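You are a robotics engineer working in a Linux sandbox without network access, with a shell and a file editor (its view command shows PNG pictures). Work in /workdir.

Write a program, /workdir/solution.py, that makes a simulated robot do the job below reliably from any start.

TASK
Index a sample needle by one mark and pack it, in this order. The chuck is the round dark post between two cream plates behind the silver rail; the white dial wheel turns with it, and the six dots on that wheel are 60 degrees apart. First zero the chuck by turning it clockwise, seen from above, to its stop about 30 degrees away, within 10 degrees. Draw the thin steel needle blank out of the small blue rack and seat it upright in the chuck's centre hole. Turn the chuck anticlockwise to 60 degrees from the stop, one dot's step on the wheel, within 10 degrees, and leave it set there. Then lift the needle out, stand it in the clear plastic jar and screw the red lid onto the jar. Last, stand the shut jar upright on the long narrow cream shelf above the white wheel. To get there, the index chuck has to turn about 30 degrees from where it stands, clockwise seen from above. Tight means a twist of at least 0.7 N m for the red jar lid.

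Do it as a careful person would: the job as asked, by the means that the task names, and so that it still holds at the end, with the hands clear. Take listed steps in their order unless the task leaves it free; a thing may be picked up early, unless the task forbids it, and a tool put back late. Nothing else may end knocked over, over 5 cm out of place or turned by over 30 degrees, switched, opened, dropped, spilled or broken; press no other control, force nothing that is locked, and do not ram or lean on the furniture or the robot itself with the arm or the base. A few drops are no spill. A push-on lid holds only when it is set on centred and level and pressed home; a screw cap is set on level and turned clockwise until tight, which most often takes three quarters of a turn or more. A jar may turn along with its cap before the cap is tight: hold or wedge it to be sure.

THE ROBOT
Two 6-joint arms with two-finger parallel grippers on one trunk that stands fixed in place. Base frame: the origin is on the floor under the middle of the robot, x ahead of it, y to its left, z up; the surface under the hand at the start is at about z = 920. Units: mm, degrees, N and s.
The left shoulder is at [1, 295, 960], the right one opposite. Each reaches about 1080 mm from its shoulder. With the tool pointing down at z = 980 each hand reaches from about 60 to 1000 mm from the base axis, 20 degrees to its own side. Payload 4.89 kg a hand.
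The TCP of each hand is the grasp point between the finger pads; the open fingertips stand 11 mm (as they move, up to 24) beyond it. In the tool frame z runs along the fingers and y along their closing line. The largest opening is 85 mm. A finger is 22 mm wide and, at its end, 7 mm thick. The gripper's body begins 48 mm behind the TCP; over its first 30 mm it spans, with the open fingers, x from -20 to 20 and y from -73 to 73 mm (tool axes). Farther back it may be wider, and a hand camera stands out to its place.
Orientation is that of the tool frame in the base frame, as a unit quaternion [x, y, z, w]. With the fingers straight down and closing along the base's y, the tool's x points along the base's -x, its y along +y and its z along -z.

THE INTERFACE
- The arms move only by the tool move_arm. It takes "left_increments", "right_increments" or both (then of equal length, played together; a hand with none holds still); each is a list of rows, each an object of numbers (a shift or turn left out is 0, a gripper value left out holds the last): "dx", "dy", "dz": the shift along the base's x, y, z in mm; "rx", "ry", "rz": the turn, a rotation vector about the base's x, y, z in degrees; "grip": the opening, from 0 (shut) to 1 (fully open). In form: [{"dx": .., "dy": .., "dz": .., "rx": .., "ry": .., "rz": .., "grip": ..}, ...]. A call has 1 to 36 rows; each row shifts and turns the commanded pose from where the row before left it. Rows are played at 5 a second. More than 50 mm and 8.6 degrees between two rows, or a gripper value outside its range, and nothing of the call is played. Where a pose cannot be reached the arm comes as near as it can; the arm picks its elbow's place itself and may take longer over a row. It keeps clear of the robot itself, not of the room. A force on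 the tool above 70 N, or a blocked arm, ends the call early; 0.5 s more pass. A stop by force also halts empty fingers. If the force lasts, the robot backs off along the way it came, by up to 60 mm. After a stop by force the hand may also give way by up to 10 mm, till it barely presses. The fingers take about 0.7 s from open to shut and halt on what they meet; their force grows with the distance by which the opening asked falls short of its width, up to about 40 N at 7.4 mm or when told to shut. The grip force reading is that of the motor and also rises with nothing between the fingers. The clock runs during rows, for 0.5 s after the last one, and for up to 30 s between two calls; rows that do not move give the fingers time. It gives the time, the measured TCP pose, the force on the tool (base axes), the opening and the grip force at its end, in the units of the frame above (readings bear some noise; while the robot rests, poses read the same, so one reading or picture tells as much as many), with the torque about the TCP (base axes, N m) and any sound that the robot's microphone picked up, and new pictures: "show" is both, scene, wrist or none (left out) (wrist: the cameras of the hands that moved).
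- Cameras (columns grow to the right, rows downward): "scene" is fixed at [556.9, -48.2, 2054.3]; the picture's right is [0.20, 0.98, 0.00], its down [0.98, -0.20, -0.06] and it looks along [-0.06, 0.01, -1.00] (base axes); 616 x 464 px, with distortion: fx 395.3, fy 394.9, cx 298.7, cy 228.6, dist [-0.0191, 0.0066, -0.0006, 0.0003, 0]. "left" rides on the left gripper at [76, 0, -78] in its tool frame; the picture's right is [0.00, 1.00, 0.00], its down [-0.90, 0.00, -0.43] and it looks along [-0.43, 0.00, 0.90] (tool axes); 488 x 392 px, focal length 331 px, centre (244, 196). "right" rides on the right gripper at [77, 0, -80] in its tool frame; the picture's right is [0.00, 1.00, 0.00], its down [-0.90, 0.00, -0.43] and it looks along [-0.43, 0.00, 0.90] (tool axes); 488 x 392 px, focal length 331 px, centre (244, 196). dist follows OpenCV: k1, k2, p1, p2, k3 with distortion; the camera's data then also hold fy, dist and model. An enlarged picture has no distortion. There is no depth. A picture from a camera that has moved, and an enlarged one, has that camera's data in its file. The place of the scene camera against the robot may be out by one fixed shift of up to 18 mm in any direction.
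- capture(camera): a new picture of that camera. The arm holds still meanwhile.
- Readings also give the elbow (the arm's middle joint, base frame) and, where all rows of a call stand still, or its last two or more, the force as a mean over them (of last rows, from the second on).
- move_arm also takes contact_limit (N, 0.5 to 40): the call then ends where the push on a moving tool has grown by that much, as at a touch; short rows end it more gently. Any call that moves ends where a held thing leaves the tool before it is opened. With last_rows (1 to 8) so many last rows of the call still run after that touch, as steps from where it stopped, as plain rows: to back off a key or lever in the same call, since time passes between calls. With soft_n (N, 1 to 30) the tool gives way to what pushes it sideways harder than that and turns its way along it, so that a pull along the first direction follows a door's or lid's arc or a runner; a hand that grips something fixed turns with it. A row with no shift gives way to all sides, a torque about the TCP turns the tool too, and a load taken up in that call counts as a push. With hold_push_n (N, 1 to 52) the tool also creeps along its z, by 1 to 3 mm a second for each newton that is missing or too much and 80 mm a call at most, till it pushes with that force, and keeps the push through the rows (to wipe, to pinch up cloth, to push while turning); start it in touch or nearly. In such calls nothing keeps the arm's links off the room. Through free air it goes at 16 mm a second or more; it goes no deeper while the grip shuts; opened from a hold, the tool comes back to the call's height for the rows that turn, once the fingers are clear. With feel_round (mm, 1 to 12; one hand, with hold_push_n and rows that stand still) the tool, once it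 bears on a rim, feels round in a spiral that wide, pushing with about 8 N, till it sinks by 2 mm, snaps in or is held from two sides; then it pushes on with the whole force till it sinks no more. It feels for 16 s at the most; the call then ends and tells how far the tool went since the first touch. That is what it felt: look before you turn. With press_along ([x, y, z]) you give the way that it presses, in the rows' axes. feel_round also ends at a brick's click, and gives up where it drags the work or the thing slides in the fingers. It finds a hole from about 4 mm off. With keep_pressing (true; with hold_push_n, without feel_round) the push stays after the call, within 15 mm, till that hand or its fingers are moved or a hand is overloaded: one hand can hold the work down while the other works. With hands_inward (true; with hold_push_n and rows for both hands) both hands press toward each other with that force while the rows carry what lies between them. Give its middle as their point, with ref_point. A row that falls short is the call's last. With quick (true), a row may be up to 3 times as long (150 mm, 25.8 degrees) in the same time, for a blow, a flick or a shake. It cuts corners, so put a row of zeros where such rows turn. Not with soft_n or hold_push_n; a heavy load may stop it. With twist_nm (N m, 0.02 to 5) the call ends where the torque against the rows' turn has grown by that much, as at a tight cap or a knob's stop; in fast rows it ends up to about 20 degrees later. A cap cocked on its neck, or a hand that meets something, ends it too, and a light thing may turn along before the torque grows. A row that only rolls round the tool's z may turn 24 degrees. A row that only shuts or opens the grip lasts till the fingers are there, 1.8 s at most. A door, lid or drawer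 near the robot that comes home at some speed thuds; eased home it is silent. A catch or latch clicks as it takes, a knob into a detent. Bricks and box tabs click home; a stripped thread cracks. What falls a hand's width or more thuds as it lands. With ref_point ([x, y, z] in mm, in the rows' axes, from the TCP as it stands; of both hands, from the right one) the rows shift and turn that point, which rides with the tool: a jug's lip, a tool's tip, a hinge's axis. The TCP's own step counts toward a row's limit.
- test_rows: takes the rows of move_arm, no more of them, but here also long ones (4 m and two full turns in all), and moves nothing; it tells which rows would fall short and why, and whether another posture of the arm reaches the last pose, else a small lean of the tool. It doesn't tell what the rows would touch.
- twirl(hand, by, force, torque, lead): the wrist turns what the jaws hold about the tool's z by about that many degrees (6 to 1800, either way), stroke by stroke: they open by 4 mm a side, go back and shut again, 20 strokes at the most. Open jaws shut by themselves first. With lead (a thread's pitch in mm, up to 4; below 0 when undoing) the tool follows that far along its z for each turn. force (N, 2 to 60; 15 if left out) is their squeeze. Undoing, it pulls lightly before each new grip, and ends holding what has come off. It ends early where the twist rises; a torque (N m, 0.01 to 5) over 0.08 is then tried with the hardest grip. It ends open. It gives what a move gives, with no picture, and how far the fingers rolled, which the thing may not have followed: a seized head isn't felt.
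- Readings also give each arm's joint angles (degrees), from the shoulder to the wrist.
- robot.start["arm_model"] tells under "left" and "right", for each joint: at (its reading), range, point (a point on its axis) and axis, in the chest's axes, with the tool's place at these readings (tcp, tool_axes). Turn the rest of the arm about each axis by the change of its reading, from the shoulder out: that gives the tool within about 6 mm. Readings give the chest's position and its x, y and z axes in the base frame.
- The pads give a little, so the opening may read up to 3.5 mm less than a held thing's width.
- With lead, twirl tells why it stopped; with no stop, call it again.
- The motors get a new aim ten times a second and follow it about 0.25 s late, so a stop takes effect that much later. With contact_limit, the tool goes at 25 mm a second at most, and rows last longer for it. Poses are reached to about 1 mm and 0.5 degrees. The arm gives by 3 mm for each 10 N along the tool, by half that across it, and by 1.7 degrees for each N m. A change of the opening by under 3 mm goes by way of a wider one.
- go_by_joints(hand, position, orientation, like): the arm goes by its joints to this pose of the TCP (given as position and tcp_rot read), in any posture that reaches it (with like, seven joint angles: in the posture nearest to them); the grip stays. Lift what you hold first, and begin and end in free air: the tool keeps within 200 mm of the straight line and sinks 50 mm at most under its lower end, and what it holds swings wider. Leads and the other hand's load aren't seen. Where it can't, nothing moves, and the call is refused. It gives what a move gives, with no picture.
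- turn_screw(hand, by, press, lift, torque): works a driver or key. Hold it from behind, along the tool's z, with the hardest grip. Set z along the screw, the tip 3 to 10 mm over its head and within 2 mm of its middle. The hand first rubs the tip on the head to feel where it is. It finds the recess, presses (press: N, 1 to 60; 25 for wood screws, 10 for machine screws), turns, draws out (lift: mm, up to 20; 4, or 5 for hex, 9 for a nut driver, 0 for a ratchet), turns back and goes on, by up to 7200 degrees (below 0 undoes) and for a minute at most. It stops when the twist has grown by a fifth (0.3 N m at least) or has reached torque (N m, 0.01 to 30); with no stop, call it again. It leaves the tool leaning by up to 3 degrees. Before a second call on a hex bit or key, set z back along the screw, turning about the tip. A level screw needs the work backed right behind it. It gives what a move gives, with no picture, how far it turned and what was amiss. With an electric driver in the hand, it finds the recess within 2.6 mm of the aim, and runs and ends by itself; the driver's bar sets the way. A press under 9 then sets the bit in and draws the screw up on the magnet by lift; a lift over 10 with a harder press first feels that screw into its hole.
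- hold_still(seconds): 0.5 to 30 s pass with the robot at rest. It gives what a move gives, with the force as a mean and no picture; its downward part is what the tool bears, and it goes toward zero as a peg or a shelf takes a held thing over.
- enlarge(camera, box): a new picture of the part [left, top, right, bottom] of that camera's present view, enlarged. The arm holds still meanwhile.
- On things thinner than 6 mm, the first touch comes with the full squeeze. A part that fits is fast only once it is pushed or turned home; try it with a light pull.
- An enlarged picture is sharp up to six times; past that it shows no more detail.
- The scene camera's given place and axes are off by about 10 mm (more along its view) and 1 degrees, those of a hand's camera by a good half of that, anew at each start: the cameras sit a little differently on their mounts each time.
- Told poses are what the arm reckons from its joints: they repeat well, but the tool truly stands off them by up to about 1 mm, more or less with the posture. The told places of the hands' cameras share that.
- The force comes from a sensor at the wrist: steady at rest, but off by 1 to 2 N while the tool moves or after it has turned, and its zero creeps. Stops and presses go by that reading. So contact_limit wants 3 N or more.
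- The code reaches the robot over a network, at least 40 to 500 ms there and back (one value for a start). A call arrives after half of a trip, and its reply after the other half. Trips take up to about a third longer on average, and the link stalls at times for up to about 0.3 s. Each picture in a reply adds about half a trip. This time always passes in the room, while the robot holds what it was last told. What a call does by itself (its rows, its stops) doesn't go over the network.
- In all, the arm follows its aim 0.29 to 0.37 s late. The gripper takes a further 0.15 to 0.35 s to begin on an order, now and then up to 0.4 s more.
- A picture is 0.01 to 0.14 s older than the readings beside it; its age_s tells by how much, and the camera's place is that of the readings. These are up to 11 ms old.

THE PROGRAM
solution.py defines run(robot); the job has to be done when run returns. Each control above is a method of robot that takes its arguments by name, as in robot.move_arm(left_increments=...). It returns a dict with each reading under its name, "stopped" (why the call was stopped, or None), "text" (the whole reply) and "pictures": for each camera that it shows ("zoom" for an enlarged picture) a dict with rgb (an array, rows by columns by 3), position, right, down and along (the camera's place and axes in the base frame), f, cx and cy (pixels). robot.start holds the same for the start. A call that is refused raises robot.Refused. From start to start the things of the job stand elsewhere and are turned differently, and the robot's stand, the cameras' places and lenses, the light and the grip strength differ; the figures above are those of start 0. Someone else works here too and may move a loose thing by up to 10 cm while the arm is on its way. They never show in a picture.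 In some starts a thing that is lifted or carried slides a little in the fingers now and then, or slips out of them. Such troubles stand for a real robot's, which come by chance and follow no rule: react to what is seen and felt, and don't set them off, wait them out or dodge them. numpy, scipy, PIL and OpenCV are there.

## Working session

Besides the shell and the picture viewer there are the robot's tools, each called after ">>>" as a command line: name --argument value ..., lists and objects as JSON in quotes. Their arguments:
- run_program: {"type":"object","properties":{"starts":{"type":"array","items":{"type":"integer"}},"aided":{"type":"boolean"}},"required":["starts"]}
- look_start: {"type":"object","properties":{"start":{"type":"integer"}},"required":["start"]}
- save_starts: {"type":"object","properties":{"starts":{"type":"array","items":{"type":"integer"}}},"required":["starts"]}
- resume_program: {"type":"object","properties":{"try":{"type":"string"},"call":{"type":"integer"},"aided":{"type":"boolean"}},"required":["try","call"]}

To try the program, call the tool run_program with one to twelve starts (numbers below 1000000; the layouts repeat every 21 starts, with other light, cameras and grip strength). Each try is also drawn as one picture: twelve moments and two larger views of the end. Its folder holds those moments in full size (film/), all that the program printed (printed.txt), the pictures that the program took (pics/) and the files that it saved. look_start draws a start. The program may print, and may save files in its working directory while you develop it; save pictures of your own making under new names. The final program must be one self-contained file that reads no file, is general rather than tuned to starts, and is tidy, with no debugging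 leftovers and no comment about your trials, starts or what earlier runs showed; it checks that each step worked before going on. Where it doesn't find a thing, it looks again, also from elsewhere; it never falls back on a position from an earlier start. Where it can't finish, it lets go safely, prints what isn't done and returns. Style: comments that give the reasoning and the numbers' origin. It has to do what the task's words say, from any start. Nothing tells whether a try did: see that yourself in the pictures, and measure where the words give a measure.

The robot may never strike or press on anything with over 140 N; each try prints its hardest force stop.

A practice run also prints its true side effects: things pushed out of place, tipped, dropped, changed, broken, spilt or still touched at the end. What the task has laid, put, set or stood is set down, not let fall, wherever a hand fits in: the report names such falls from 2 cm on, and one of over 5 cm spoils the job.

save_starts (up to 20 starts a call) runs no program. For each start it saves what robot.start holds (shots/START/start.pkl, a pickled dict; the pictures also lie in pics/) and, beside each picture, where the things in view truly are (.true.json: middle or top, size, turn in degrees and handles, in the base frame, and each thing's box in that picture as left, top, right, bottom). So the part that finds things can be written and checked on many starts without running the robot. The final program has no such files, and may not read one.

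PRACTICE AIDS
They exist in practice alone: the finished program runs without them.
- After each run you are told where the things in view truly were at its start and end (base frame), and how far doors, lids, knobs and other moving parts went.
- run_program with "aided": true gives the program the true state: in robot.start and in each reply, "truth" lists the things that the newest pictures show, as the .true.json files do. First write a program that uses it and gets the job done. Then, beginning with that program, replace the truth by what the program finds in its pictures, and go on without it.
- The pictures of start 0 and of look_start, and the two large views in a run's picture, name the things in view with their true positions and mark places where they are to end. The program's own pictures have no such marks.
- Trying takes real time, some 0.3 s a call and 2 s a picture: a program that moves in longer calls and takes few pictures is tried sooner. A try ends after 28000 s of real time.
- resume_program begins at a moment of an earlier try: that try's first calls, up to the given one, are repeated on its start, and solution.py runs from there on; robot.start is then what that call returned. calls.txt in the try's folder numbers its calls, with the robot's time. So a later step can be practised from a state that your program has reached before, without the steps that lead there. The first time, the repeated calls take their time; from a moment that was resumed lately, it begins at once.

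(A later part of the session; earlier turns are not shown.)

View /workdir/dev/m.png

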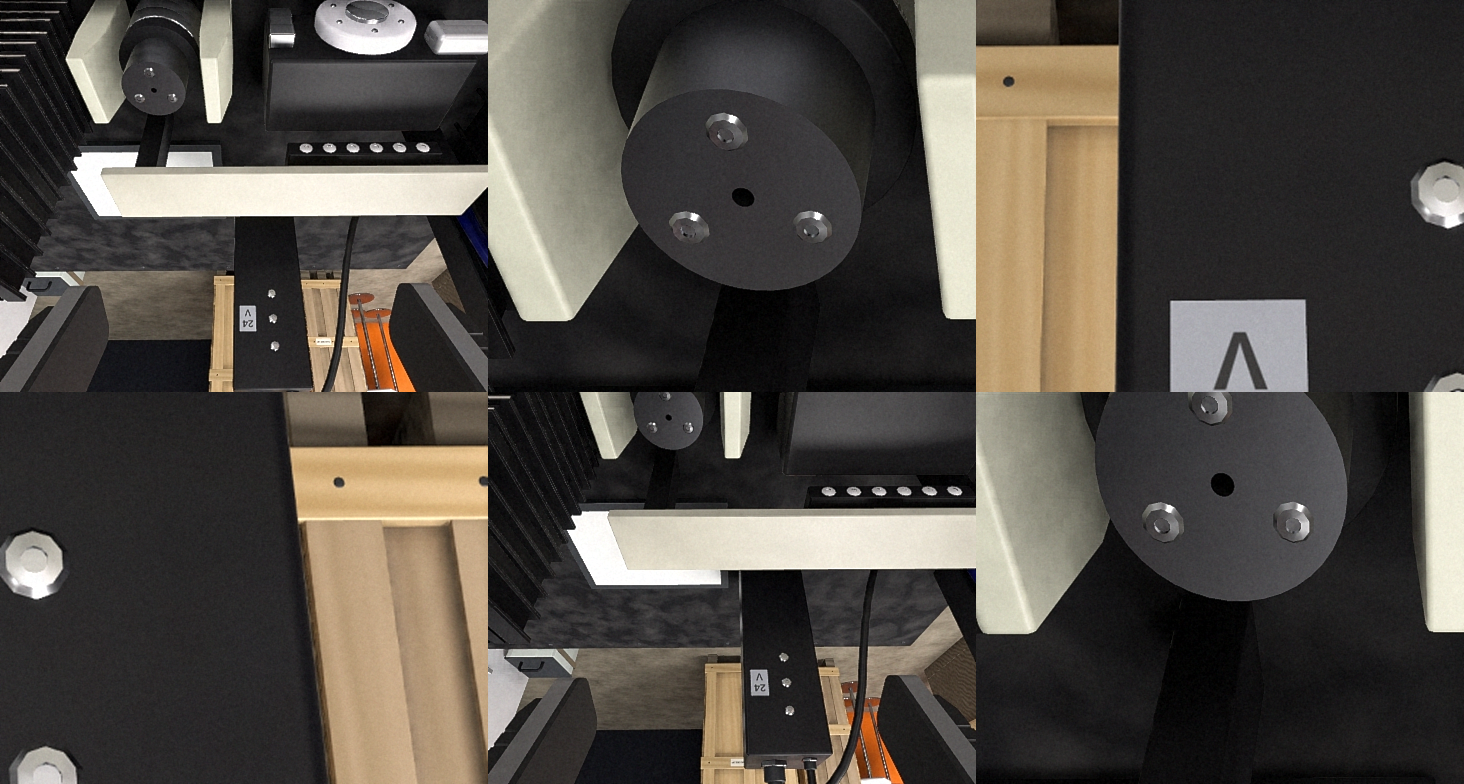

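```bash
cd /workdir/dev && cat p1_vision.py
```

```text
"""Index a sample needle by one mark and pack it.

The right hand does the work, because only it reaches over the chuck with its fingers straight down.
The left hand holds the jar while the lid is screwed on. Every thing is measured from close by just
before it is gripped, since it may have been moved, and every step is checked by sight or by feel.

Units are mm, degrees, N and N m, in the base frame unless a comment says otherwise.
"""
from contextlib import suppress

import cv2
import numpy as np
from scipy.ndimage import gaussian_filter1d, maximum_filter
from scipy.optimize import least_squares
from scipy.spatial.transform import Rotation

# Sizes of the things, measured in the hand cameras' pictures and by touch.
BENCH = 920.0                      # height of the bench, from the robot's description
CHUCK_TOP, CHUCK_RADIUS = BENCH + 119.0, 29.3
BORE_RADIUS, BORE_DEPTH = 2.75, 40.0
SCREW_CIRCLE, SCREW_RADIUS = 18.0, 5.0     # three screws on the chuck's top show how it is turned
PLATE_TOP, PLATE_OFFSET = BENCH + 126.0, 57.0
RAIL_TOP = BENCH + 45.0
CHAIN_FRONT, BENCH_FRONT = 72.0, 330.0     # the bench is free between these distances from the rail's middle
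SHELF_TOP = BENCH + 158.0          # the shelf is 400 by 80
NEEDLE_LENGTH, NEEDLE_RADIUS = 120.0, 1.5
RACK_SIZE = np.array([100.0, 40.0, 45.0])
RACK_HOLES, RACK_DEPTH = (-36.0, -12.0, 12.0, 36.0), 39.0
JAR_RADIUS, JAR_HEIGHT, JAR_FLOOR = 30.0, 148.0, 4.0
RING_RADIUS, RING_THICKNESS, RING_HEIGHT = 25.5, 2.0, 131.5     # the red ring round the jar's neck
LID_RADIUS, LID_THICKNESS = 25.5, 15.0
LID_HEIGHT = 144.0                 # middle of the tight lid over the jar's foot

TIGHT = 0.7                        # the twist that the task asks for
TRIES = 5                          # for each step

NEEDLE_CLARITY = 0.16              # trace_needle gives a needle 0.3 or more, and bare surfaces under 0.1
SCREW_CLARITY = 0.08               # read_screws gives the true screws about 0.2 or more

# The robot, from its description, and the places that it works from.
LEFT_SHOULDER, RIGHT_SHOULDER = np.array([0.0, 295.0, 960.0]), np.array([0.0, -295.0, 960.0])
FULL_OPENING, CHUCK_OPENING, LID_OPENING, NEEDLE_OPENING = 85.0, 68.0, 72.0, 24.0
MOST_ROWS = 36
WRIST = 242.0                      # how far the wrist's middle joint lies behind the TCP
FINGERTIP = 24.0                   # how far the shut fingertips stand beyond the TCP
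NEEDLE_HOLD = 11.0                 # the jar is deeper than the needle is long, so only its top is pinched
LID_HOLD, JAR_HOLD, SHELVING_HOLD = 25.0, 96.0, 110.0      # heights of the TCP over the gripped thing's foot
TRAVEL = BENCH + 310.0             # at this height of the TCP a held needle clears the jar by 29 mm
HANDOVER = np.array([430.0, -60.0, BENCH + 250.0])     # both hands reach this, and are clear of the jar there
LEFT_ASIDE = -45.0                 # shoulder angle at which the left arm is off the bench
MACHINE_LOOKOUTS = ((590.0, -50.0, 1280.0), (640.0, -80.0, 1300.0), (520.0, 0.0, 1280.0), (520.0, -150.0, 1300.0))
BENCH_LOOKOUTS = ((370.0, 0.0, 1310.0), (370.0, -180.0, 1310.0), (370.0, 170.0, 1310.0), (450.0, -60.0, 1270.0))

X, Y, Z = np.eye(3)


class Trouble(Exception):
    """A step did not go as it should."""


# ---------------------------------------------------------------- geometry

def unit(vector):
    return vector / np.linalg.norm(vector)


def turn(axis, degrees):
    return Rotation.from_rotvec(np.asarray(axis) * degrees, degrees=True).as_matrix()


def swing(start, end):
    """The smallest rotation that takes one direction to another."""
    return Rotation.align_vectors([unit(end)], [unit(start)])[0].as_matrix()


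def angle_of(rotation):
    return np.degrees(Rotation.from_matrix(rotation).magnitude())


def heading(degrees):
    """Level unit vector(s), anticlockwise from the base's x."""
    angle = np.radians(degrees)
    return np.stack([np.cos(angle), np.sin(angle), np.zeros_like(angle)], axis=-1)


def bearing(vector):
    return np.degrees(np.arctan2(vector[1], vector[0]))


def wrap(degrees, period=360.0):
    return (degrees + period / 2) % period - period / 2


def at_height(point, z):
    return np.array([point[0], point[1], z])


def apart(a, b):
    """Distance seen from above."""
    return np.hypot(a[0] - b[0], a[1] - b[1])


def tool(yaw=0.0, lean=0.0, roll=0.0):
    """Tool axes: fingers down, then leaned to point toward `yaw`. With no roll the camera trails."""
    return turn(Z, yaw) @ turn(Y, -lean) @ np.diag([-1.0, 1.0, -1.0]) @ turn(Z, roll)


def sideways_tool(point):
    """Axes of the left hand as it reaches for a point from the side: nearly level, camera on top."""
    return tool(bearing(point - LEFT_SHOULDER) - 8, 83, 180)


def level_grid(middle, reach, step, yaw=0.0):
    """A square of points in a level plane; the first index runs along `yaw`, the second to its left."""
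    span = np.arange(-reach, reach + step / 2, step)
    return middle + span[:, None, None] * heading(yaw) + span[None, :, None] * heading(yaw + 90.0)


# ---------------------------------------------------------------- pictures

class View:
    """A hand camera's picture. `mount` corrects the told camera: a shift and a turn in its own axes."""

    def __init__(self, picture, mount=(0.0,) * 6):
        told = np.column_stack([picture[name] for name in ("right", "down", "along")])
        self.picture = picture
        self.origin = picture["position"] + told @ mount[:3]
        self.axes = told @ turn(mount[3:], 1.0)
        self.focal, self.centre = picture["f"], np.array([picture["cx"], picture["cy"]])

    def project(self, points):
        local = (points - self.origin) @ self.axes
        return self.centre + self.focal * local[..., :2] / np.maximum(local[..., 2:], 1e-3)

    def on_level(self, pixel, z):
        """The point at height z that a pixel shows."""
        ray = self.axes @ np.append((pixel - self.centre) / self.focal, 1.0)
        return self.origin + ray * (z - self.origin[2]) / ray[2]

    def pixel_size(self, point):
        return np.linalg.norm(point - self.origin) / self.focal

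    def sample(self, image, points, outside=0.0):
        """The image's values at a two-way array of points. Pixel middles lie at half numbers."""
        pixels = np.clip(self.project(points) - 0.5, -9, 9999).astype(np.float32)
        return cv2.remap(image, pixels, None, cv2.INTER_LINEAR, borderValue=outside)

    def colours(self):
        return cv2.split(cv2.GaussianBlur(np.asarray(self.picture["rgb"], np.float32), (0, 0), 0.7))

    def shade(self):
        """Log brightness, so that contrasts don't depend on the light; the 12 tames grain in the dark."""
        return np.log(sum(self.colours()) / 3 + 12)

    def paleness(self):
        """0 for the dark bench, which fills most of any picture, and 1 for the brightest things."""
        grey = sum(self.colours()) / 3
        dark, bright = np.percentile(grey, [40, 96])
        return np.clip((grey - dark) / max(bright - dark, 30), 0, 1).astype(np.float32)

    def redness(self):
        red, green, blue = self.colours()
        return np.clip((red - np.maximum(green, blue)) / (red + 30) / 0.3, 0, 1)

    def blueness(self):
        red, green, blue = self.colours()
        return (blue - (2 * red + green) / 3) / (blue + 30)


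def band_mean(image, step, inner, outer):
    """For each cell of a plan, the mean between two radii round it."""
    size = int(outer / step) + 1
    radius = np.hypot(*np.mgrid[-size:size + 1, -size:size + 1]) * step
    kernel = ((radius >= inner) & (radius <= outer)).astype(np.float32)
    return cv2.filter2D(image, -1, kernel / kernel.sum())


def patch_mean(image, step, offset, size):
    """For each cell of a plan, the mean over a rectangle that lies `offset` from it."""
    blurred = cv2.blur(image, tuple(int(side / step) | 1 for side in size[::-1]))
    return np.roll(blurred, [-round(part / step) for part in offset], (0, 1))


def peak(score):
    return np.unravel_index(np.argmax(score), score.shape)


def peaks(score, spacing, count):
    cells = np.argwhere(score == maximum_filter(score, spacing))
    return [tuple(cell) for cell in cells[np.argsort(-score[tuple(cells.T)])[:count]]]


def falling_edge(view, image, middle, inner, outer):
    """On 72 spokes from `middle`: where the image falls most steeply, and by how much."""
    radii = np.linspace(inner, outer, 61)
    spokes = middle + heading(np.arange(0.0, 360, 5))[:, None] * radii[:, None]
    fall = -gaussian_filter1d(view.sample(image, spokes, np.nan), 2.0, axis=1, order=1, mode="nearest")
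    fall = np.nan_to_num(fall)
    return spokes[np.arange(72), fall.argmax(axis=1)], fall.max(axis=1)


def find_shelf(view):
    """Middle of the shelf's top and the machine's yaw: a pale 400 by 80 strip with dark round it."""
    pale, step, best = view.paleness(), 2.0, (0.45, None)
    for yaw in np.arange(-20.0, 20.5, 1.0):
        grid = level_grid(view.on_level(view.centre, SHELF_TOP), 420, step, yaw)
        plan = view.sample(pale, grid)
        # The far edge is sharp. The near one runs into the shelf's front face, so that band lies farther off.
        score = (0.6 * patch_mean(plan, step, (0, 0), (76, 390)) + 0.4 * patch_mean(plan, step, (34, 0), (10, 390))
                 - 0.5 * patch_mean(plan, step, (46, 0), (10, 390)) - 0.3 * patch_mean(plan, step, (-74, 0), (10, 390))
                 - 0.1 * sum(patch_mean(plan, step, (0, end), (70, 12)) for end in (-212, 212)))
        if score.max() > best[0]:
            best = score.max(), (grid[peak(score)], yaw)
    return best[1]


def find_plate_pairs(view, yaw):
    """Likely places of the chuck, best first: between two pale bars 70 long that end side by side."""
    step = 2.0
    grid = level_grid(view.on_level(view.centre, PLATE_TOP), 400, step, yaw)
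    plan = view.sample(view.paleness(), grid)
    bars = [patch_mean(plan, step, (0, side * PLATE_OFFSET), (66, 10))
            - 0.4 * patch_mean(plan, step, (46, side * PLATE_OFFSET), (14, 10))
            - 0.4 * patch_mean(plan, step, (0, side * (PLATE_OFFSET + 36)), (66, 10))
            - 0.3 * patch_mean(plan, step, (-45, 0), (14, 40)) for side in (-1, 1)]
    return [at_height(grid[cell], CHUCK_TOP) for cell in peaks(np.minimum(*bars), 31, 3)]


def find_rail(view, chuck, yaw):
    """Middle of the silver rail in front of the chuck."""
    line = at_height(chuck, RAIL_TOP) - np.arange(70.0, 160.0)[:, None] * heading(yaw)
    across = np.arange(-30.0, 31.0, 5.0)[:, None] * heading(yaw + 90)
    pale = view.sample(view.paleness(), line[:, None] + across).mean(axis=1)
    return line[np.argmax(np.convolve(pale, np.hanning(70), "same"))]


def read_screws(view, bore):
    """The screws' bearing from the bore (it repeats every 120), and how well the weakest stands out."""
    bearings, spokes, shade = np.arange(360.0), heading(np.arange(0.0, 360, 15)), view.shade()
    heads = (bore + SCREW_CIRCLE * heading(bearings))[:, None]
    inside, outside, beyond = (view.sample(shade, heads + spokes * (SCREW_RADIUS + d)) for d in (-0.8, 0.8, 2.4))
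    # A head has an edge all round it and plain metal beyond; the root keeps one glint from counting much.
    edge = (np.sqrt(abs(inside - outside)) - np.sqrt(abs(outside - beyond))).mean(axis=1)
    edge = gaussian_filter1d(edge, 2.0, mode="wrap").reshape(3, 120)
    best = edge.sum(axis=0).argmax()
    return float(best), edge[:, best].min()


def find_bore(view, near, reach):
    """The chuck's hole: a black spot with three screws round it."""
    step, shade = 0.4, view.shade()
    grid = level_grid(near, reach + 6, step)
    plan = view.sample(shade, grid, float(np.median(shade)))
    spot = band_mean(plan, step, BORE_RADIUS + 0.8, BORE_RADIUS + 2.4) - band_mean(plan, step, 0, BORE_RADIUS - 0.5)
    best = (SCREW_CLARITY, None)
    for cell in peaks(spot, 15, 12):
        rim, _ = falling_edge(view, -shade, grid[cell], 1.2, 4.4)
        fit = least_squares(lambda p: np.hypot(*(rim[:, :2] - p[:2]).T) - p[2], [*grid[cell][:2], BORE_RADIUS],
                            loss="cauchy", f_scale=0.15)
        bore = at_height(fit.x, near[2])
        clarity = read_screws(view, bore)[1]
        if abs(fit.x[2] - BORE_RADIUS) < 0.7 and np.median(abs(fit.fun)) < 0.25 and clarity > best[0]:
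            best = clarity, bore
    return best[1]


def fit_mount(sights):
    """The camera's true seat on the hand, and the bore, from (picture, pixel of the bore) pairs.

    Each term is divided by its expected error: the mount's as the robot's description gives it,
    1 mm for the chuck's height and 0.3 mm for the told pose of the hand.
    """
    def misfit(guess):
        mount, bore = guess[:6], guess[6:]
        terms = [mount[:3] / 4.0, mount[3:] / 0.4, [bore[2] - CHUCK_TOP]]
        for picture, pixel in sights:
            view = View(picture, mount)
            terms.append((view.project(bore) - pixel) * view.pixel_size(bore) / 0.3)
        return np.concatenate(terms)

    picture, pixel = sights[-1]
    fit = least_squares(misfit, np.append(np.zeros(6), View(picture).on_level(pixel, CHUCK_TOP)))
    return fit.x[:6], fit.x[6:], 0.3 * abs(fit.fun[7:]).max()


def find_red_round(view, near, reach, radius, thickness, hollow):
    """Middle of a level red disc or ring whose middle is at the height of `near`."""
    step, red = 1.0, view.redness()
    grid = level_grid(near, reach + radius + 12, step)
    plan = view.sample(red, grid)
    if hollow:
        score = band_mean(plan, step, radius - 3, radius) - np.maximum(
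            band_mean(plan, step, radius - 9, radius - 5), band_mean(plan, step, radius + 2, radius + 6))
    else:
        score = band_mean(plan, step, 0, radius) - band_mean(plan, step, radius + 3, radius + 10)
    for cell in peaks(score, 21, 3):
        if score[cell] < (0.2 if hollow else 0.45):
            break
        # Seen at a slant, the side adds to the outline.
        slant = (apart(view.origin, grid[cell]) + radius) / (view.origin[2] - near[2])
        rim, fall = falling_edge(view, red, grid[cell], radius - 5, radius + 4 + thickness * max(slant, 0.5))
        rim = rim[fall > 0.2 * np.percentile(fall, 80)]

        def misfit(guess):
            # The outline is that of the upper or the lower edge, each as the camera sees it on this level.
            gaps = []
            for rise in (-thickness / 2, thickness / 2):
                scale = 1 / (1 - rise / (view.origin[2] - near[2]))
                seen = view.origin[:2] + (guess[:2] - view.origin[:2]) * scale
                gaps.append(np.hypot(*(rim[:, :2] - seen).T) - guess[2] * scale)
            return np.minimum(*gaps)

        fit = least_squares(misfit, [*grid[cell][:2], radius], loss="cauchy", f_scale=0.4)
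        # Fingers may hide a third of the outline, and blur spreads the red outward by up to three pixels.
        if np.sum(abs(fit.fun) < 1.0) >= 40 and -2.0 < fit.x[2] - radius < 1.0 + 3 * view.pixel_size(grid[cell]):
            return at_height(fit.x, near[2])
    return None


def find_open_jar(view, near, reach):
    """The jar's foot. The clear plastic hardly shows, so it is found by the red ring on its neck."""
    ring = find_red_round(view, at_height(near, BENCH + RING_HEIGHT), reach, RING_RADIUS, RING_THICKNESS, True)
    return None if ring is None else at_height(ring, BENCH)


def find_shut_jar(view, near, reach):
    lid = find_red_round(view, at_height(near, BENCH + LID_HEIGHT), reach, LID_RADIUS, LID_THICKNESS, False)
    return None if lid is None else at_height(lid, BENCH)


def find_lid(view, near, reach):
    lid = find_red_round(view, at_height(near, BENCH + LID_THICKNESS / 2), reach, LID_RADIUS, LID_THICKNESS, False)
    return None if lid is None else at_height(lid, BENCH)


def find_lying_jar(view, near, reach):
    """(x, y, bearing of the lid) of the shut jar on its side: a red bar across the end of a pale one."""
    step, red, shade = 3.0, view.redness(), view.shade()
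    grid = level_grid(at_height(near, BENCH + JAR_RADIUS), reach + 70, step)
    best = (0.25, None)
    for cell in peaks(band_mean(view.sample(red, grid), step, 0, 20), 21, 3):
        for yaw in np.arange(-180.0, 180, 2.5):
            around = level_grid(grid[cell] - 66 * heading(yaw), 120, step, yaw)
            reds, shades = view.sample(red, around), view.sample(shade, around, float(np.median(shade)))
            lid = patch_mean(reds, step, (69, 0), (12, 45)) - patch_mean(reds, step, (0, 0), (80, 50))
            # Both of the body's long sides must stand out from what lies beside them.
            sides = [patch_mean(np.tanh(3 * (shades - np.roll(shades, -side * 4, 1))), step, (-15, side * 24), (100, 6))
                     for side in (-1, 1)]
            score = np.maximum(lid, 0) * sum(sides) / 2
            if score.max() > best[0]:
                best = score.max(), np.array([*around[peak(score)][:2], yaw])
    return best[1]


def find_rack(view, near, reach):
    """(x, y, yaw) of the rack: a box of its size is fitted to the outline of a blue patch."""
    blue = cv2.morphologyEx((view.blueness() > 0.27).astype(np.uint8), cv2.MORPH_CLOSE, np.ones((5, 5)))
    # Opening takes off the needle, which mirrors the rack's blue.
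    blue = cv2.morphologyEx(blue, cv2.MORPH_OPEN, cv2.getStructuringElement(cv2.MORPH_ELLIPSE, (7, 7)))
    corners = np.array([[x, y, z] for x in (-0.5, 0.5) for y in (-0.5, 0.5) for z in (0, 1)]) * RACK_SIZE
    ways = heading(np.arange(0.0, 360, 7.5))[:, :2].T
    outlines = cv2.findContours(blue, cv2.RETR_EXTERNAL, cv2.CHAIN_APPROX_NONE)[0]
    for outline in sorted(outlines, key=cv2.contourArea, reverse=True)[:4]:
        pixels = outline[:, 0] + 0.5
        first = view.on_level(pixels.mean(axis=0), BENCH + RACK_SIZE[2] / 2)
        if apart(first, near) > reach:
            continue
        extent = (pixels @ ways).max(axis=0) + 0.5

        def misfit(pose):
            seen = view.project(at_height(pose, BENCH) + corners @ turn(Z, pose[2]).T)
            return ((seen @ ways).max(axis=0) - extent) * view.pixel_size(first)

        fit = min((least_squares(misfit, [*first[:2], yaw], loss="soft_l1") for yaw in (-60, 0, 60)),
                  key=lambda result: result.cost)
        if np.mean(abs(fit.fun)) < 2.5:
            return np.array([*fit.x[:2], wrap(fit.x[2], 180)])
    return None


def trace_needle(view, start, end, start_play, end_play):
    """Look for the needle near a line, as two edges 3 mm apart that keep straight.

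    Gives the two ends, shifted across the line of sight onto the needle, and how well it stands out.
    Bare steel mirrors its surroundings, so edges of either sign count.
    """
    step, rows = 0.1, 60
    across = unit(np.cross(end - start, start - view.origin))
    half = int((max(start_play, end_play) + 4) / step)
    along = np.linspace(0, 1, rows)
    strip = start + along[:, None, None] * (end - start) + (np.arange(-half, half + 1) * step)[:, None] * across
    slope = gaussian_filter1d(view.sample(view.shade(), strip, np.nan), 1.2, axis=1, order=1)
    edge = np.sqrt(abs(np.nan_to_num(slope)) / step)
    width = round(NEEDLE_RADIUS / step)
    pair = np.minimum(np.roll(edge, width, axis=1), np.roll(edge, -width, axis=1))
    firsts, lasts = (np.arange(-int(play / step), int(play / step) + 1) for play in (start_play, end_play))
    cells = np.rint(firsts[:, None, None] * (1 - along) + lasts[:, None] * along).astype(int) + half
    score = np.minimum(pair, 0.9)[np.arange(rows), cells].mean(axis=2)
    i, j = peak(score)
    return start + firsts[i] * step * across, end + lasts[j] * step * across, score[i, j] - np.median(score)


def find_tip(view, pinch, tip):
    """Pixel of the held needle's lower end, seen against the plain rail. It is expected near `tip`."""
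    way = unit(tip - pinch)
    start, end, clarity = trace_needle(view, pinch + 25 * way, tip - 15 * way, 2.0, 4.0)
    if clarity < NEEDLE_CLARITY:
        return None
    across = unit(np.cross(end - start, start - view.origin))
    line = end + np.arange(-15.0, 55.0, 0.2)[:, None] * unit(end - start)
    shade = view.sample(view.shade(), line[:, None] + np.array([-3.5, -0.3, 0.3, 3.5])[:, None] * across, np.nan)
    darker = np.nan_to_num(np.exp(shade) @ [1, -1, -1, 1])
    return view.project(line[np.argmax(np.cumsum(darker - np.percentile(darker, 90) / 2))])


def find_bright_rods(view, near, reach):
    """(x, y, yaw) of the thin bright lines that could be a lying needle, the likeliest first."""
    shade = view.shade()
    grid = level_grid(at_height(near, BENCH + NEEDLE_RADIUS), reach + NEEDLE_LENGTH / 2, 1.0)
    ridges = cv2.morphologyEx(view.sample(shade, grid, 9.0), cv2.MORPH_TOPHAT, np.ones((7, 7))) > 0.3
    pieces = cv2.HoughLinesP(ridges.astype(np.uint8), 1, np.radians(0.5), 40, minLineLength=45, maxLineGap=5)
    along, offsets, rods = np.arange(-170.0, 171.0), np.arange(-5.0, 5.1, 0.5), []
    for column, row, last_column, last_row in [] if pieces is None else pieces.reshape(-1, 4):
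        start, end = grid[row, column], grid[last_row, last_column]
        for _ in range(3):
            # Follow the piece as far as it outshines both of its sides, and centre it on that stretch.
            line = (start + end) / 2 + along[:, None] * unit(end - start)
            across = np.cross(Z, unit(end - start))
            strip = view.sample(shade, line[:, None] + offsets[:, None] * across, np.nan)
            shine = np.maximum(np.nan_to_num(strip - strip[:, [0, -1]].max(axis=1, keepdims=True)), 0)
            gain = np.cumsum(np.minimum(shine[:, 7:14].max(axis=1), 0.6) - 0.25)
            first, last = gain[:170].argmin(), 171 + gain[171:].argmax()
            weights = shine[first:last + 1].sum(axis=1) + 1e-3
            drift = np.polyfit(along[first:last + 1], shine[first:last + 1] @ offsets / weights, 1, w=weights)
            start, end = (line[place] + np.polyval(drift, along[place]) * across for place in (first, last))
        # Part of it may be hidden, and a raised end makes it seem longer or shorter.
        if 0.6 < (last - first) / NEEDLE_LENGTH < 1.2 and gain[last] - gain[first] > 0.2 * (last - first):
            rods.append((gain[last] - gain[first], np.array([*(start + end)[:2] / 2, wrap(bearing(end - start), 180)])))
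    return [rod for _, rod in sorted(rods, key=lambda entry: -entry[0])]
```

```bash
cd /workdir/dev && cat p2_hand.py; cat p9_shim.py; cat mk.sh; cat lg.sh
```

```text
# ---------------------------------------------------------------- the hands

class Link:
    """The robot and its newest readings."""

    def __init__(self, robot):
        self.robot, self.readings = robot, robot.start

    def call(self, control, **arguments):
        try:
            reply = getattr(self.robot, control)(**arguments)
        except self.robot.Refused as refusal:
            raise Trouble(f"the robot refused {control}: {refusal}") from None
        if "left_position" in reply:
            self.readings = reply
        return reply


def steps(shift, rotation, pace):
    """Equal rows for a shift and a turn, of at most `pace` mm and 7.5 degrees."""
    spin = Rotation.from_matrix(rotation).as_rotvec(degrees=True)
    count = int(max(np.linalg.norm(shift) / pace, np.linalg.norm(spin) / 7.5)) + 1
    return [np.append(shift, spin) / count] * count


class Hand:
    def __init__(self, link, side):
        self.link, self.side = link, side
        self.mount = np.zeros(6)
        self.load = None           # width of the thing that the hand carries
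        self.picked_at = None      # the pose at which it was picked up
        self.has_dropped = False
        picture = link.robot.start["pictures"][side]
        self.camera = dict(picture, position=self.to_tool(picture["position"]),
                           **{name: picture[name] @ self.axes for name in ("right", "down", "along")})

    def read(self, name):
        return np.array(self.link.readings[f"{self.side}_{name}"], float)

    @property
    def position(self):
        return self.read("position")

    @property
    def axes(self):
        return Rotation.from_quat(self.read("tcp_rot")).as_matrix()

    def to_tool(self, point):
        return (point - self.position) @ self.axes

    def to_base(self, point):
        return self.position + self.axes @ point

    def play(self, rows, opening=None, **options):
        """Play rows of shift and turn, then one at rest for the arm's lag. True if they were stopped."""
        rows = [dict(zip(("dx", "dy", "dz", "rx", "ry", "rz"), map(float, row))) for row in [*rows, [0]]]
        if opening is not None:
            rows[0]["grip"] = opening / FULL_OPENING
        for first in range(0, len(rows), MOST_ROWS):
            reply = self.link.call("move_arm", **{f"{self.side}_increments": rows[first:first + MOST_ROWS]}, **options)
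            if self.load is not None and self.read("opening") < 0.6 * self.load:
                self.has_dropped = True
                self.release(self.read("opening") + 4)      # meanwhile the thing comes to rest
                raise Trouble(f"what the {self.side} hand held has slipped out")
            if reply["stopped"] is not None:
                return True
        return False

    def go(self, position, axes=None, pace=35.0, draw=None, **options):
        """Move straight to a pose and make sure of being there. `draw` is a slow shift that comes first."""
        axes = self.axes if axes is None else axes
        # The nearer the wrist comes to the shoulder, the farther the elbow swings out.
        # At 280 mm the right one can touch the control panel that hangs beside it.
        if self.side == "right" and apart(position - WRIST * axes[:, 2], RIGHT_SHOULDER) < 292:
            raise Trouble(f"the right elbow has no room with the hand at {position.round()}")
        rows, start = ([], self.position) if draw is None else (steps(draw, np.eye(3), 10.0), self.position + draw)
        if self.play(rows + steps(position - start, axes @ self.axes.T, pace), **options):
            raise Trouble(f"the {self.side} hand met something on its way")
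        if np.linalg.norm(position - self.position) > 5 or angle_of(axes @ self.axes.T) > 3:
            raise Trouble(f"the {self.side} hand can't reach {position.round()}")

    def settle(self, point, target):
        """Bring a point of the tool frame plumb over a target. The joints stick within about 0.4 mm."""
        for _ in range(4):
            if apart(self.to_base(point), target) > 0.5:
                self.play([0.8 * at_height(target - self.to_base(point), 0) - 2.5 * Z])

    def feel(self, shift, pace=2.0, force=4.0):
        """Move until something is touched; True if so. At 2 mm a row the arm's lag adds 10 N at most."""
        return self.play(steps(shift, np.eye(3), pace), contact_limit=force)

    def twist(self, degrees, pace, **options):
        """Turn about the vertical, by `pace` degrees a row. True if that was stopped."""
        count = int(abs(degrees) / pace) + 1
        return self.play([[0, 0, 0, 0, 0, degrees / count]] * count, **options)

    def rise(self, height=TRAVEL):
        """Go straight up, and let the fingers point down."""
        if self.position[2] < height - 3:
            self.go(at_height(self.position, height), swing(self.axes[:, 2], -Z) @ self.axes)

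    def back_off(self, distance):
        self.go(self.to_base(-distance * Z), pace=20.0)

    def spans(self, width):
        """Whether the fingers are shut on a thing so wide. The pads give by up to 3.5 mm."""
        return max(width - 5.0, 1.2) < self.read("opening") < width + 2.5

    def grip(self, width, name):
        self.play([[0], [0]], opening=0.0)
        if not self.spans(width):
            self.release(min(width + 14, FULL_OPENING))
            raise Trouble(f"the {self.side} hand missed the {name}")

    def pick(self, width, name):
        self.grip(width, name)
        self.load, self.picked_at = width, (self.position, self.axes)

    def release(self, opening):
        self.load = None
        self.play([[0], [0]], opening=opening)

    def loosen(self):
        """Let go of whatever the fingers are shut on, with little spread."""
        if self.read("grip_force") > 10 and self.read("opening") > 1:
            self.release(min(self.read("opening") + 9, FULL_OPENING))


    def look(self):
        return View(self.link.call("capture", camera=self.side)["pictures"][self.side], self.mount)

    def close_up(self, point, size):
        """An enlarged picture, about `size` mm high, round a point."""
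        view = View(dict(self.camera, position=self.to_base(self.camera["position"]),
                         **{name: self.axes @ self.camera[name] for name in ("right", "down", "along")}), self.mount)
        half = view.centre * min(size / view.pixel_size(point) / 2 / view.centre[1], 1.0)
        middle = np.clip(view.project(point), half, 2 * view.centre - half)
        box = [int(round(edge)) for edge in (*(middle - half), *(middle + half))]
        return View(self.link.call("enlarge", camera=self.side, box=box)["pictures"]["zoom"], self.mount)

    def pose_at(self, joints):
        """The tool's pose at these joint angles, by the arm's model."""
        start = self.link.robot.start
        model = start["arm_model"][self.side]
        position, axes = np.array(model["tcp"]), np.transpose(model["tool_axes"])
        for angle, at, point, axis in reversed(list(zip(joints, model["at"], model["point"], model["axis"]))):
            bend = turn(axis, angle - at)
            position, axes = point + bend @ (position - point), bend @ axes
        chest = np.transpose(start["chest axes"])
        return start["chest position"] + chest @ position, chest @ axes

    def take_posture(self, joints):
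        """Move all joints evenly to these angles, so that the whole arm's way is known beforehand."""
        now = self.read("joint angles")
        poses = [self.pose_at(between) for between in np.linspace(now, joints, int(abs(joints - now).max() / 4.5) + 2)]
        rows = [np.append(there - here, Rotation.from_matrix(after @ before.T).as_rotvec(degrees=True))
                for (here, before), (there, after) in zip(poses, poses[1:])]
        if self.play(rows) or abs(self.read("joint angles") - joints).max() > 15:
            raise Trouble(f"the {self.side} arm did not come to its posture")


# ==== DEV SHIM
import time as _time, traceback as _tb, pickle as _pk, functools as _ft
_run = run; JOBS = []; states = {}; RESUME = None; SKIP = ()
_init = Job.__init__
def _jinit(s, robot):
    if RESUME:
        robot.start['pictures'] = {c: robot.capture(camera=c)['pictures'][c] for c in ('left', 'right')}
        for k, v in _pk.load(open('/workdir/shots/0/start.pkl', 'rb')).items(): robot.start.setdefault(k, v)
    _init(s, robot)
    if RESUME and RESUME[0]:
        a, seen, hs = _pk.loads(_pk.load(open(f'/workdir/runs/{RESUME[0]}/state.pkl', 'rb'))[RESUME[1]])
        s.__dict__.update({k: v for k, v in a.items() if not hasattr(Job, k)}); s.seen = {globals().get(k) or getattr(s, k): v for k, v in seen.items()}; s.left.__dict__.update(hs[0]); s.right.__dict__.update(hs[1])
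    for k in SKIP: setattr(s, k, lambda: None)
    JOBS.append(s)
Job.__init__ = _jinit
def run(robot):
    np.set_printoptions(precision=1, suppress=True, linewidth=250)
    log = open('log.txt', 'w', buffering=1); T0 = _time.time(); n = [RESUME[1] if RESUME else 0]; last = {'r': robot.start}
    def P(*a): print(*a, file=log)
    def short(v):
        if isinstance(v, (tuple, list)): return '(' + ' '.join(short(x) for x in v) + ')'
        if isinstance(v, (float, np.floating)): return f'{v:.2f}'
        return ' '.join(str(v).split())
    class Proxy:
        start = robot.start; Refused = robot.Refused
        def __getattr__(s, name):
            def f(**k):
                n[0] += 1
                who = '>'.join(x.name for x in _tb.extract_stack() if x.name in Job.__dict__ and x.name != 'persist' or x.name in ('feel', 'twist', 'grip', 'release', 'settle'))
                who = '>'.join(who.split('>')[-2:])
                if JOBS:
                    j = JOBS[0]
                    states[n[0] - 1] = _pk.dumps(({a: b for a, b in j.__dict__.items() if a not in ('left', 'right', 'seen') and not callable(b)}, {f.__name__: v for f, v in j.seen.items()},
                        [{a: b for a, b in h.__dict__.items() if a not in ('link', 'camera')} for h in (j.left, j.right)]))
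                    _pk.dump(states, open('state.pkl', 'wb'))
                r = getattr(robot, name)(**k)
                side = 'left' if 'left_increments' in k or k.get('hand') == 'left' else 'right'
                if name in ('capture', 'enlarge'): P(n[0], who, name)
                elif side + '_position' in r:
                    g = lambda q: short(np.array(r[side + '_' + q]))
                    extra = {a: b for a, b in r.items() if a in ('heard',) or 'went' in a or 'reach' in a or 'left the' in a}
                    P(n[0], f"{r['t']}s", who, side[0], g('position'), 'F' + g('wrist_force'), 'Mz', r[side + '_moment'][2], 'o' + g('opening'), 'j6', round(r[side + '_joint angles'][6]), (r['stopped'] or '').split(';')[0][:110], extra or '')
                for t in r.get('truth') or []:
                    if t['name'] in ('needle blank', 'needle jar', 'red jar lid', 'blue needle rack', 'index chuck'):
                        if 'right_position' in r: last['r'] = r
                        q = last['r']; Rm = Rotation.from_quat(q['right_tcp_rot']).as_matrix()
                        w = np.r_[t['centre'], t.get('tilt') or t.get('now') or 0]; l = (w[:3] - q['right_position']) @ Rm
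                        o = last.get(t['name'])
                        if o is None or (abs(w - o[0]).max() > 1.5 and abs(l - o[1]).max() > 1.6):
                            P('      TRUE', t['name'], w, t.get('yaw'), 'in tool ' + short(l) if np.linalg.norm(l) < 130 else ''); last[t['name']] = (w, l)
                        elif abs(w - o[0]).max() > 1.5: last[t['name']] = (w, o[1])
                        else: last[t['name']] = (o[0], l)
                return r
            return f
    def spy(name):
        f = globals()[name]
        @_ft.wraps(f)
        def g(*a, **k):
            t = _time.process_time(); r = f(*a, **k); t = _time.process_time() - t
            P('   ', name, short(r), f'[{t:.1f}s]' if t > .5 else ''); return r
        globals()[name] = g
    for name in list(globals()):
        if name.startswith(('find_', 'trace_', 'fit_')) and name not in ('find_red_round', 'find_bright_rods'): spy(name)
    def spym(name):
        f = getattr(Job, name)
        @_ft.wraps(f)
        def g(*a, **k):
            r = f(*a, **k); P('   =', name, short(r)); return r
        setattr(Job, name, g)
    for name in ('read_chuck', 'sight_needle', 'sight_tip', 'find_lid_on_rim', 'regrip_lid', 'sees_lid_over', 'find_fallen_needle', 'lid_is_hollow'):
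        if hasattr(Job, name): spym(name)
    def init(s, *a): Exception.__init__(s, *a); P('!!! TROUBLE', *a)
    Trouble.__init__ = init
    try: _run(Proxy())
    finally: P('real', round(_time.time() - T0))
#!/bin/bash
cd /workdir/dev; cat p1_vision.py p2_hand.py p3_job.py > full.py
if [ "$1" = final ]; then cp full.py ../solution.py; else cat full.py p9_shim.py $1 > ../solution.py; fi
python3 -c "import ast;ast.parse(open('/workdir/solution.py').read())"; python3 -m pyflakes full.py 2>/dev/null; wc -l full.py
#!/bin/bash
# lg.sh RUN_startS [grep pattern] [width]
for d in /workdir/runs/$1*/; do echo "== $d"; sed 's/stopped in row/STOP/; s/the force on the tool changed by as much as was asked//; s/(right hand): //; s/  */ /g' $d/log.txt | grep -E "${2:-.}" | cut -c1-${3:-170}; done
```

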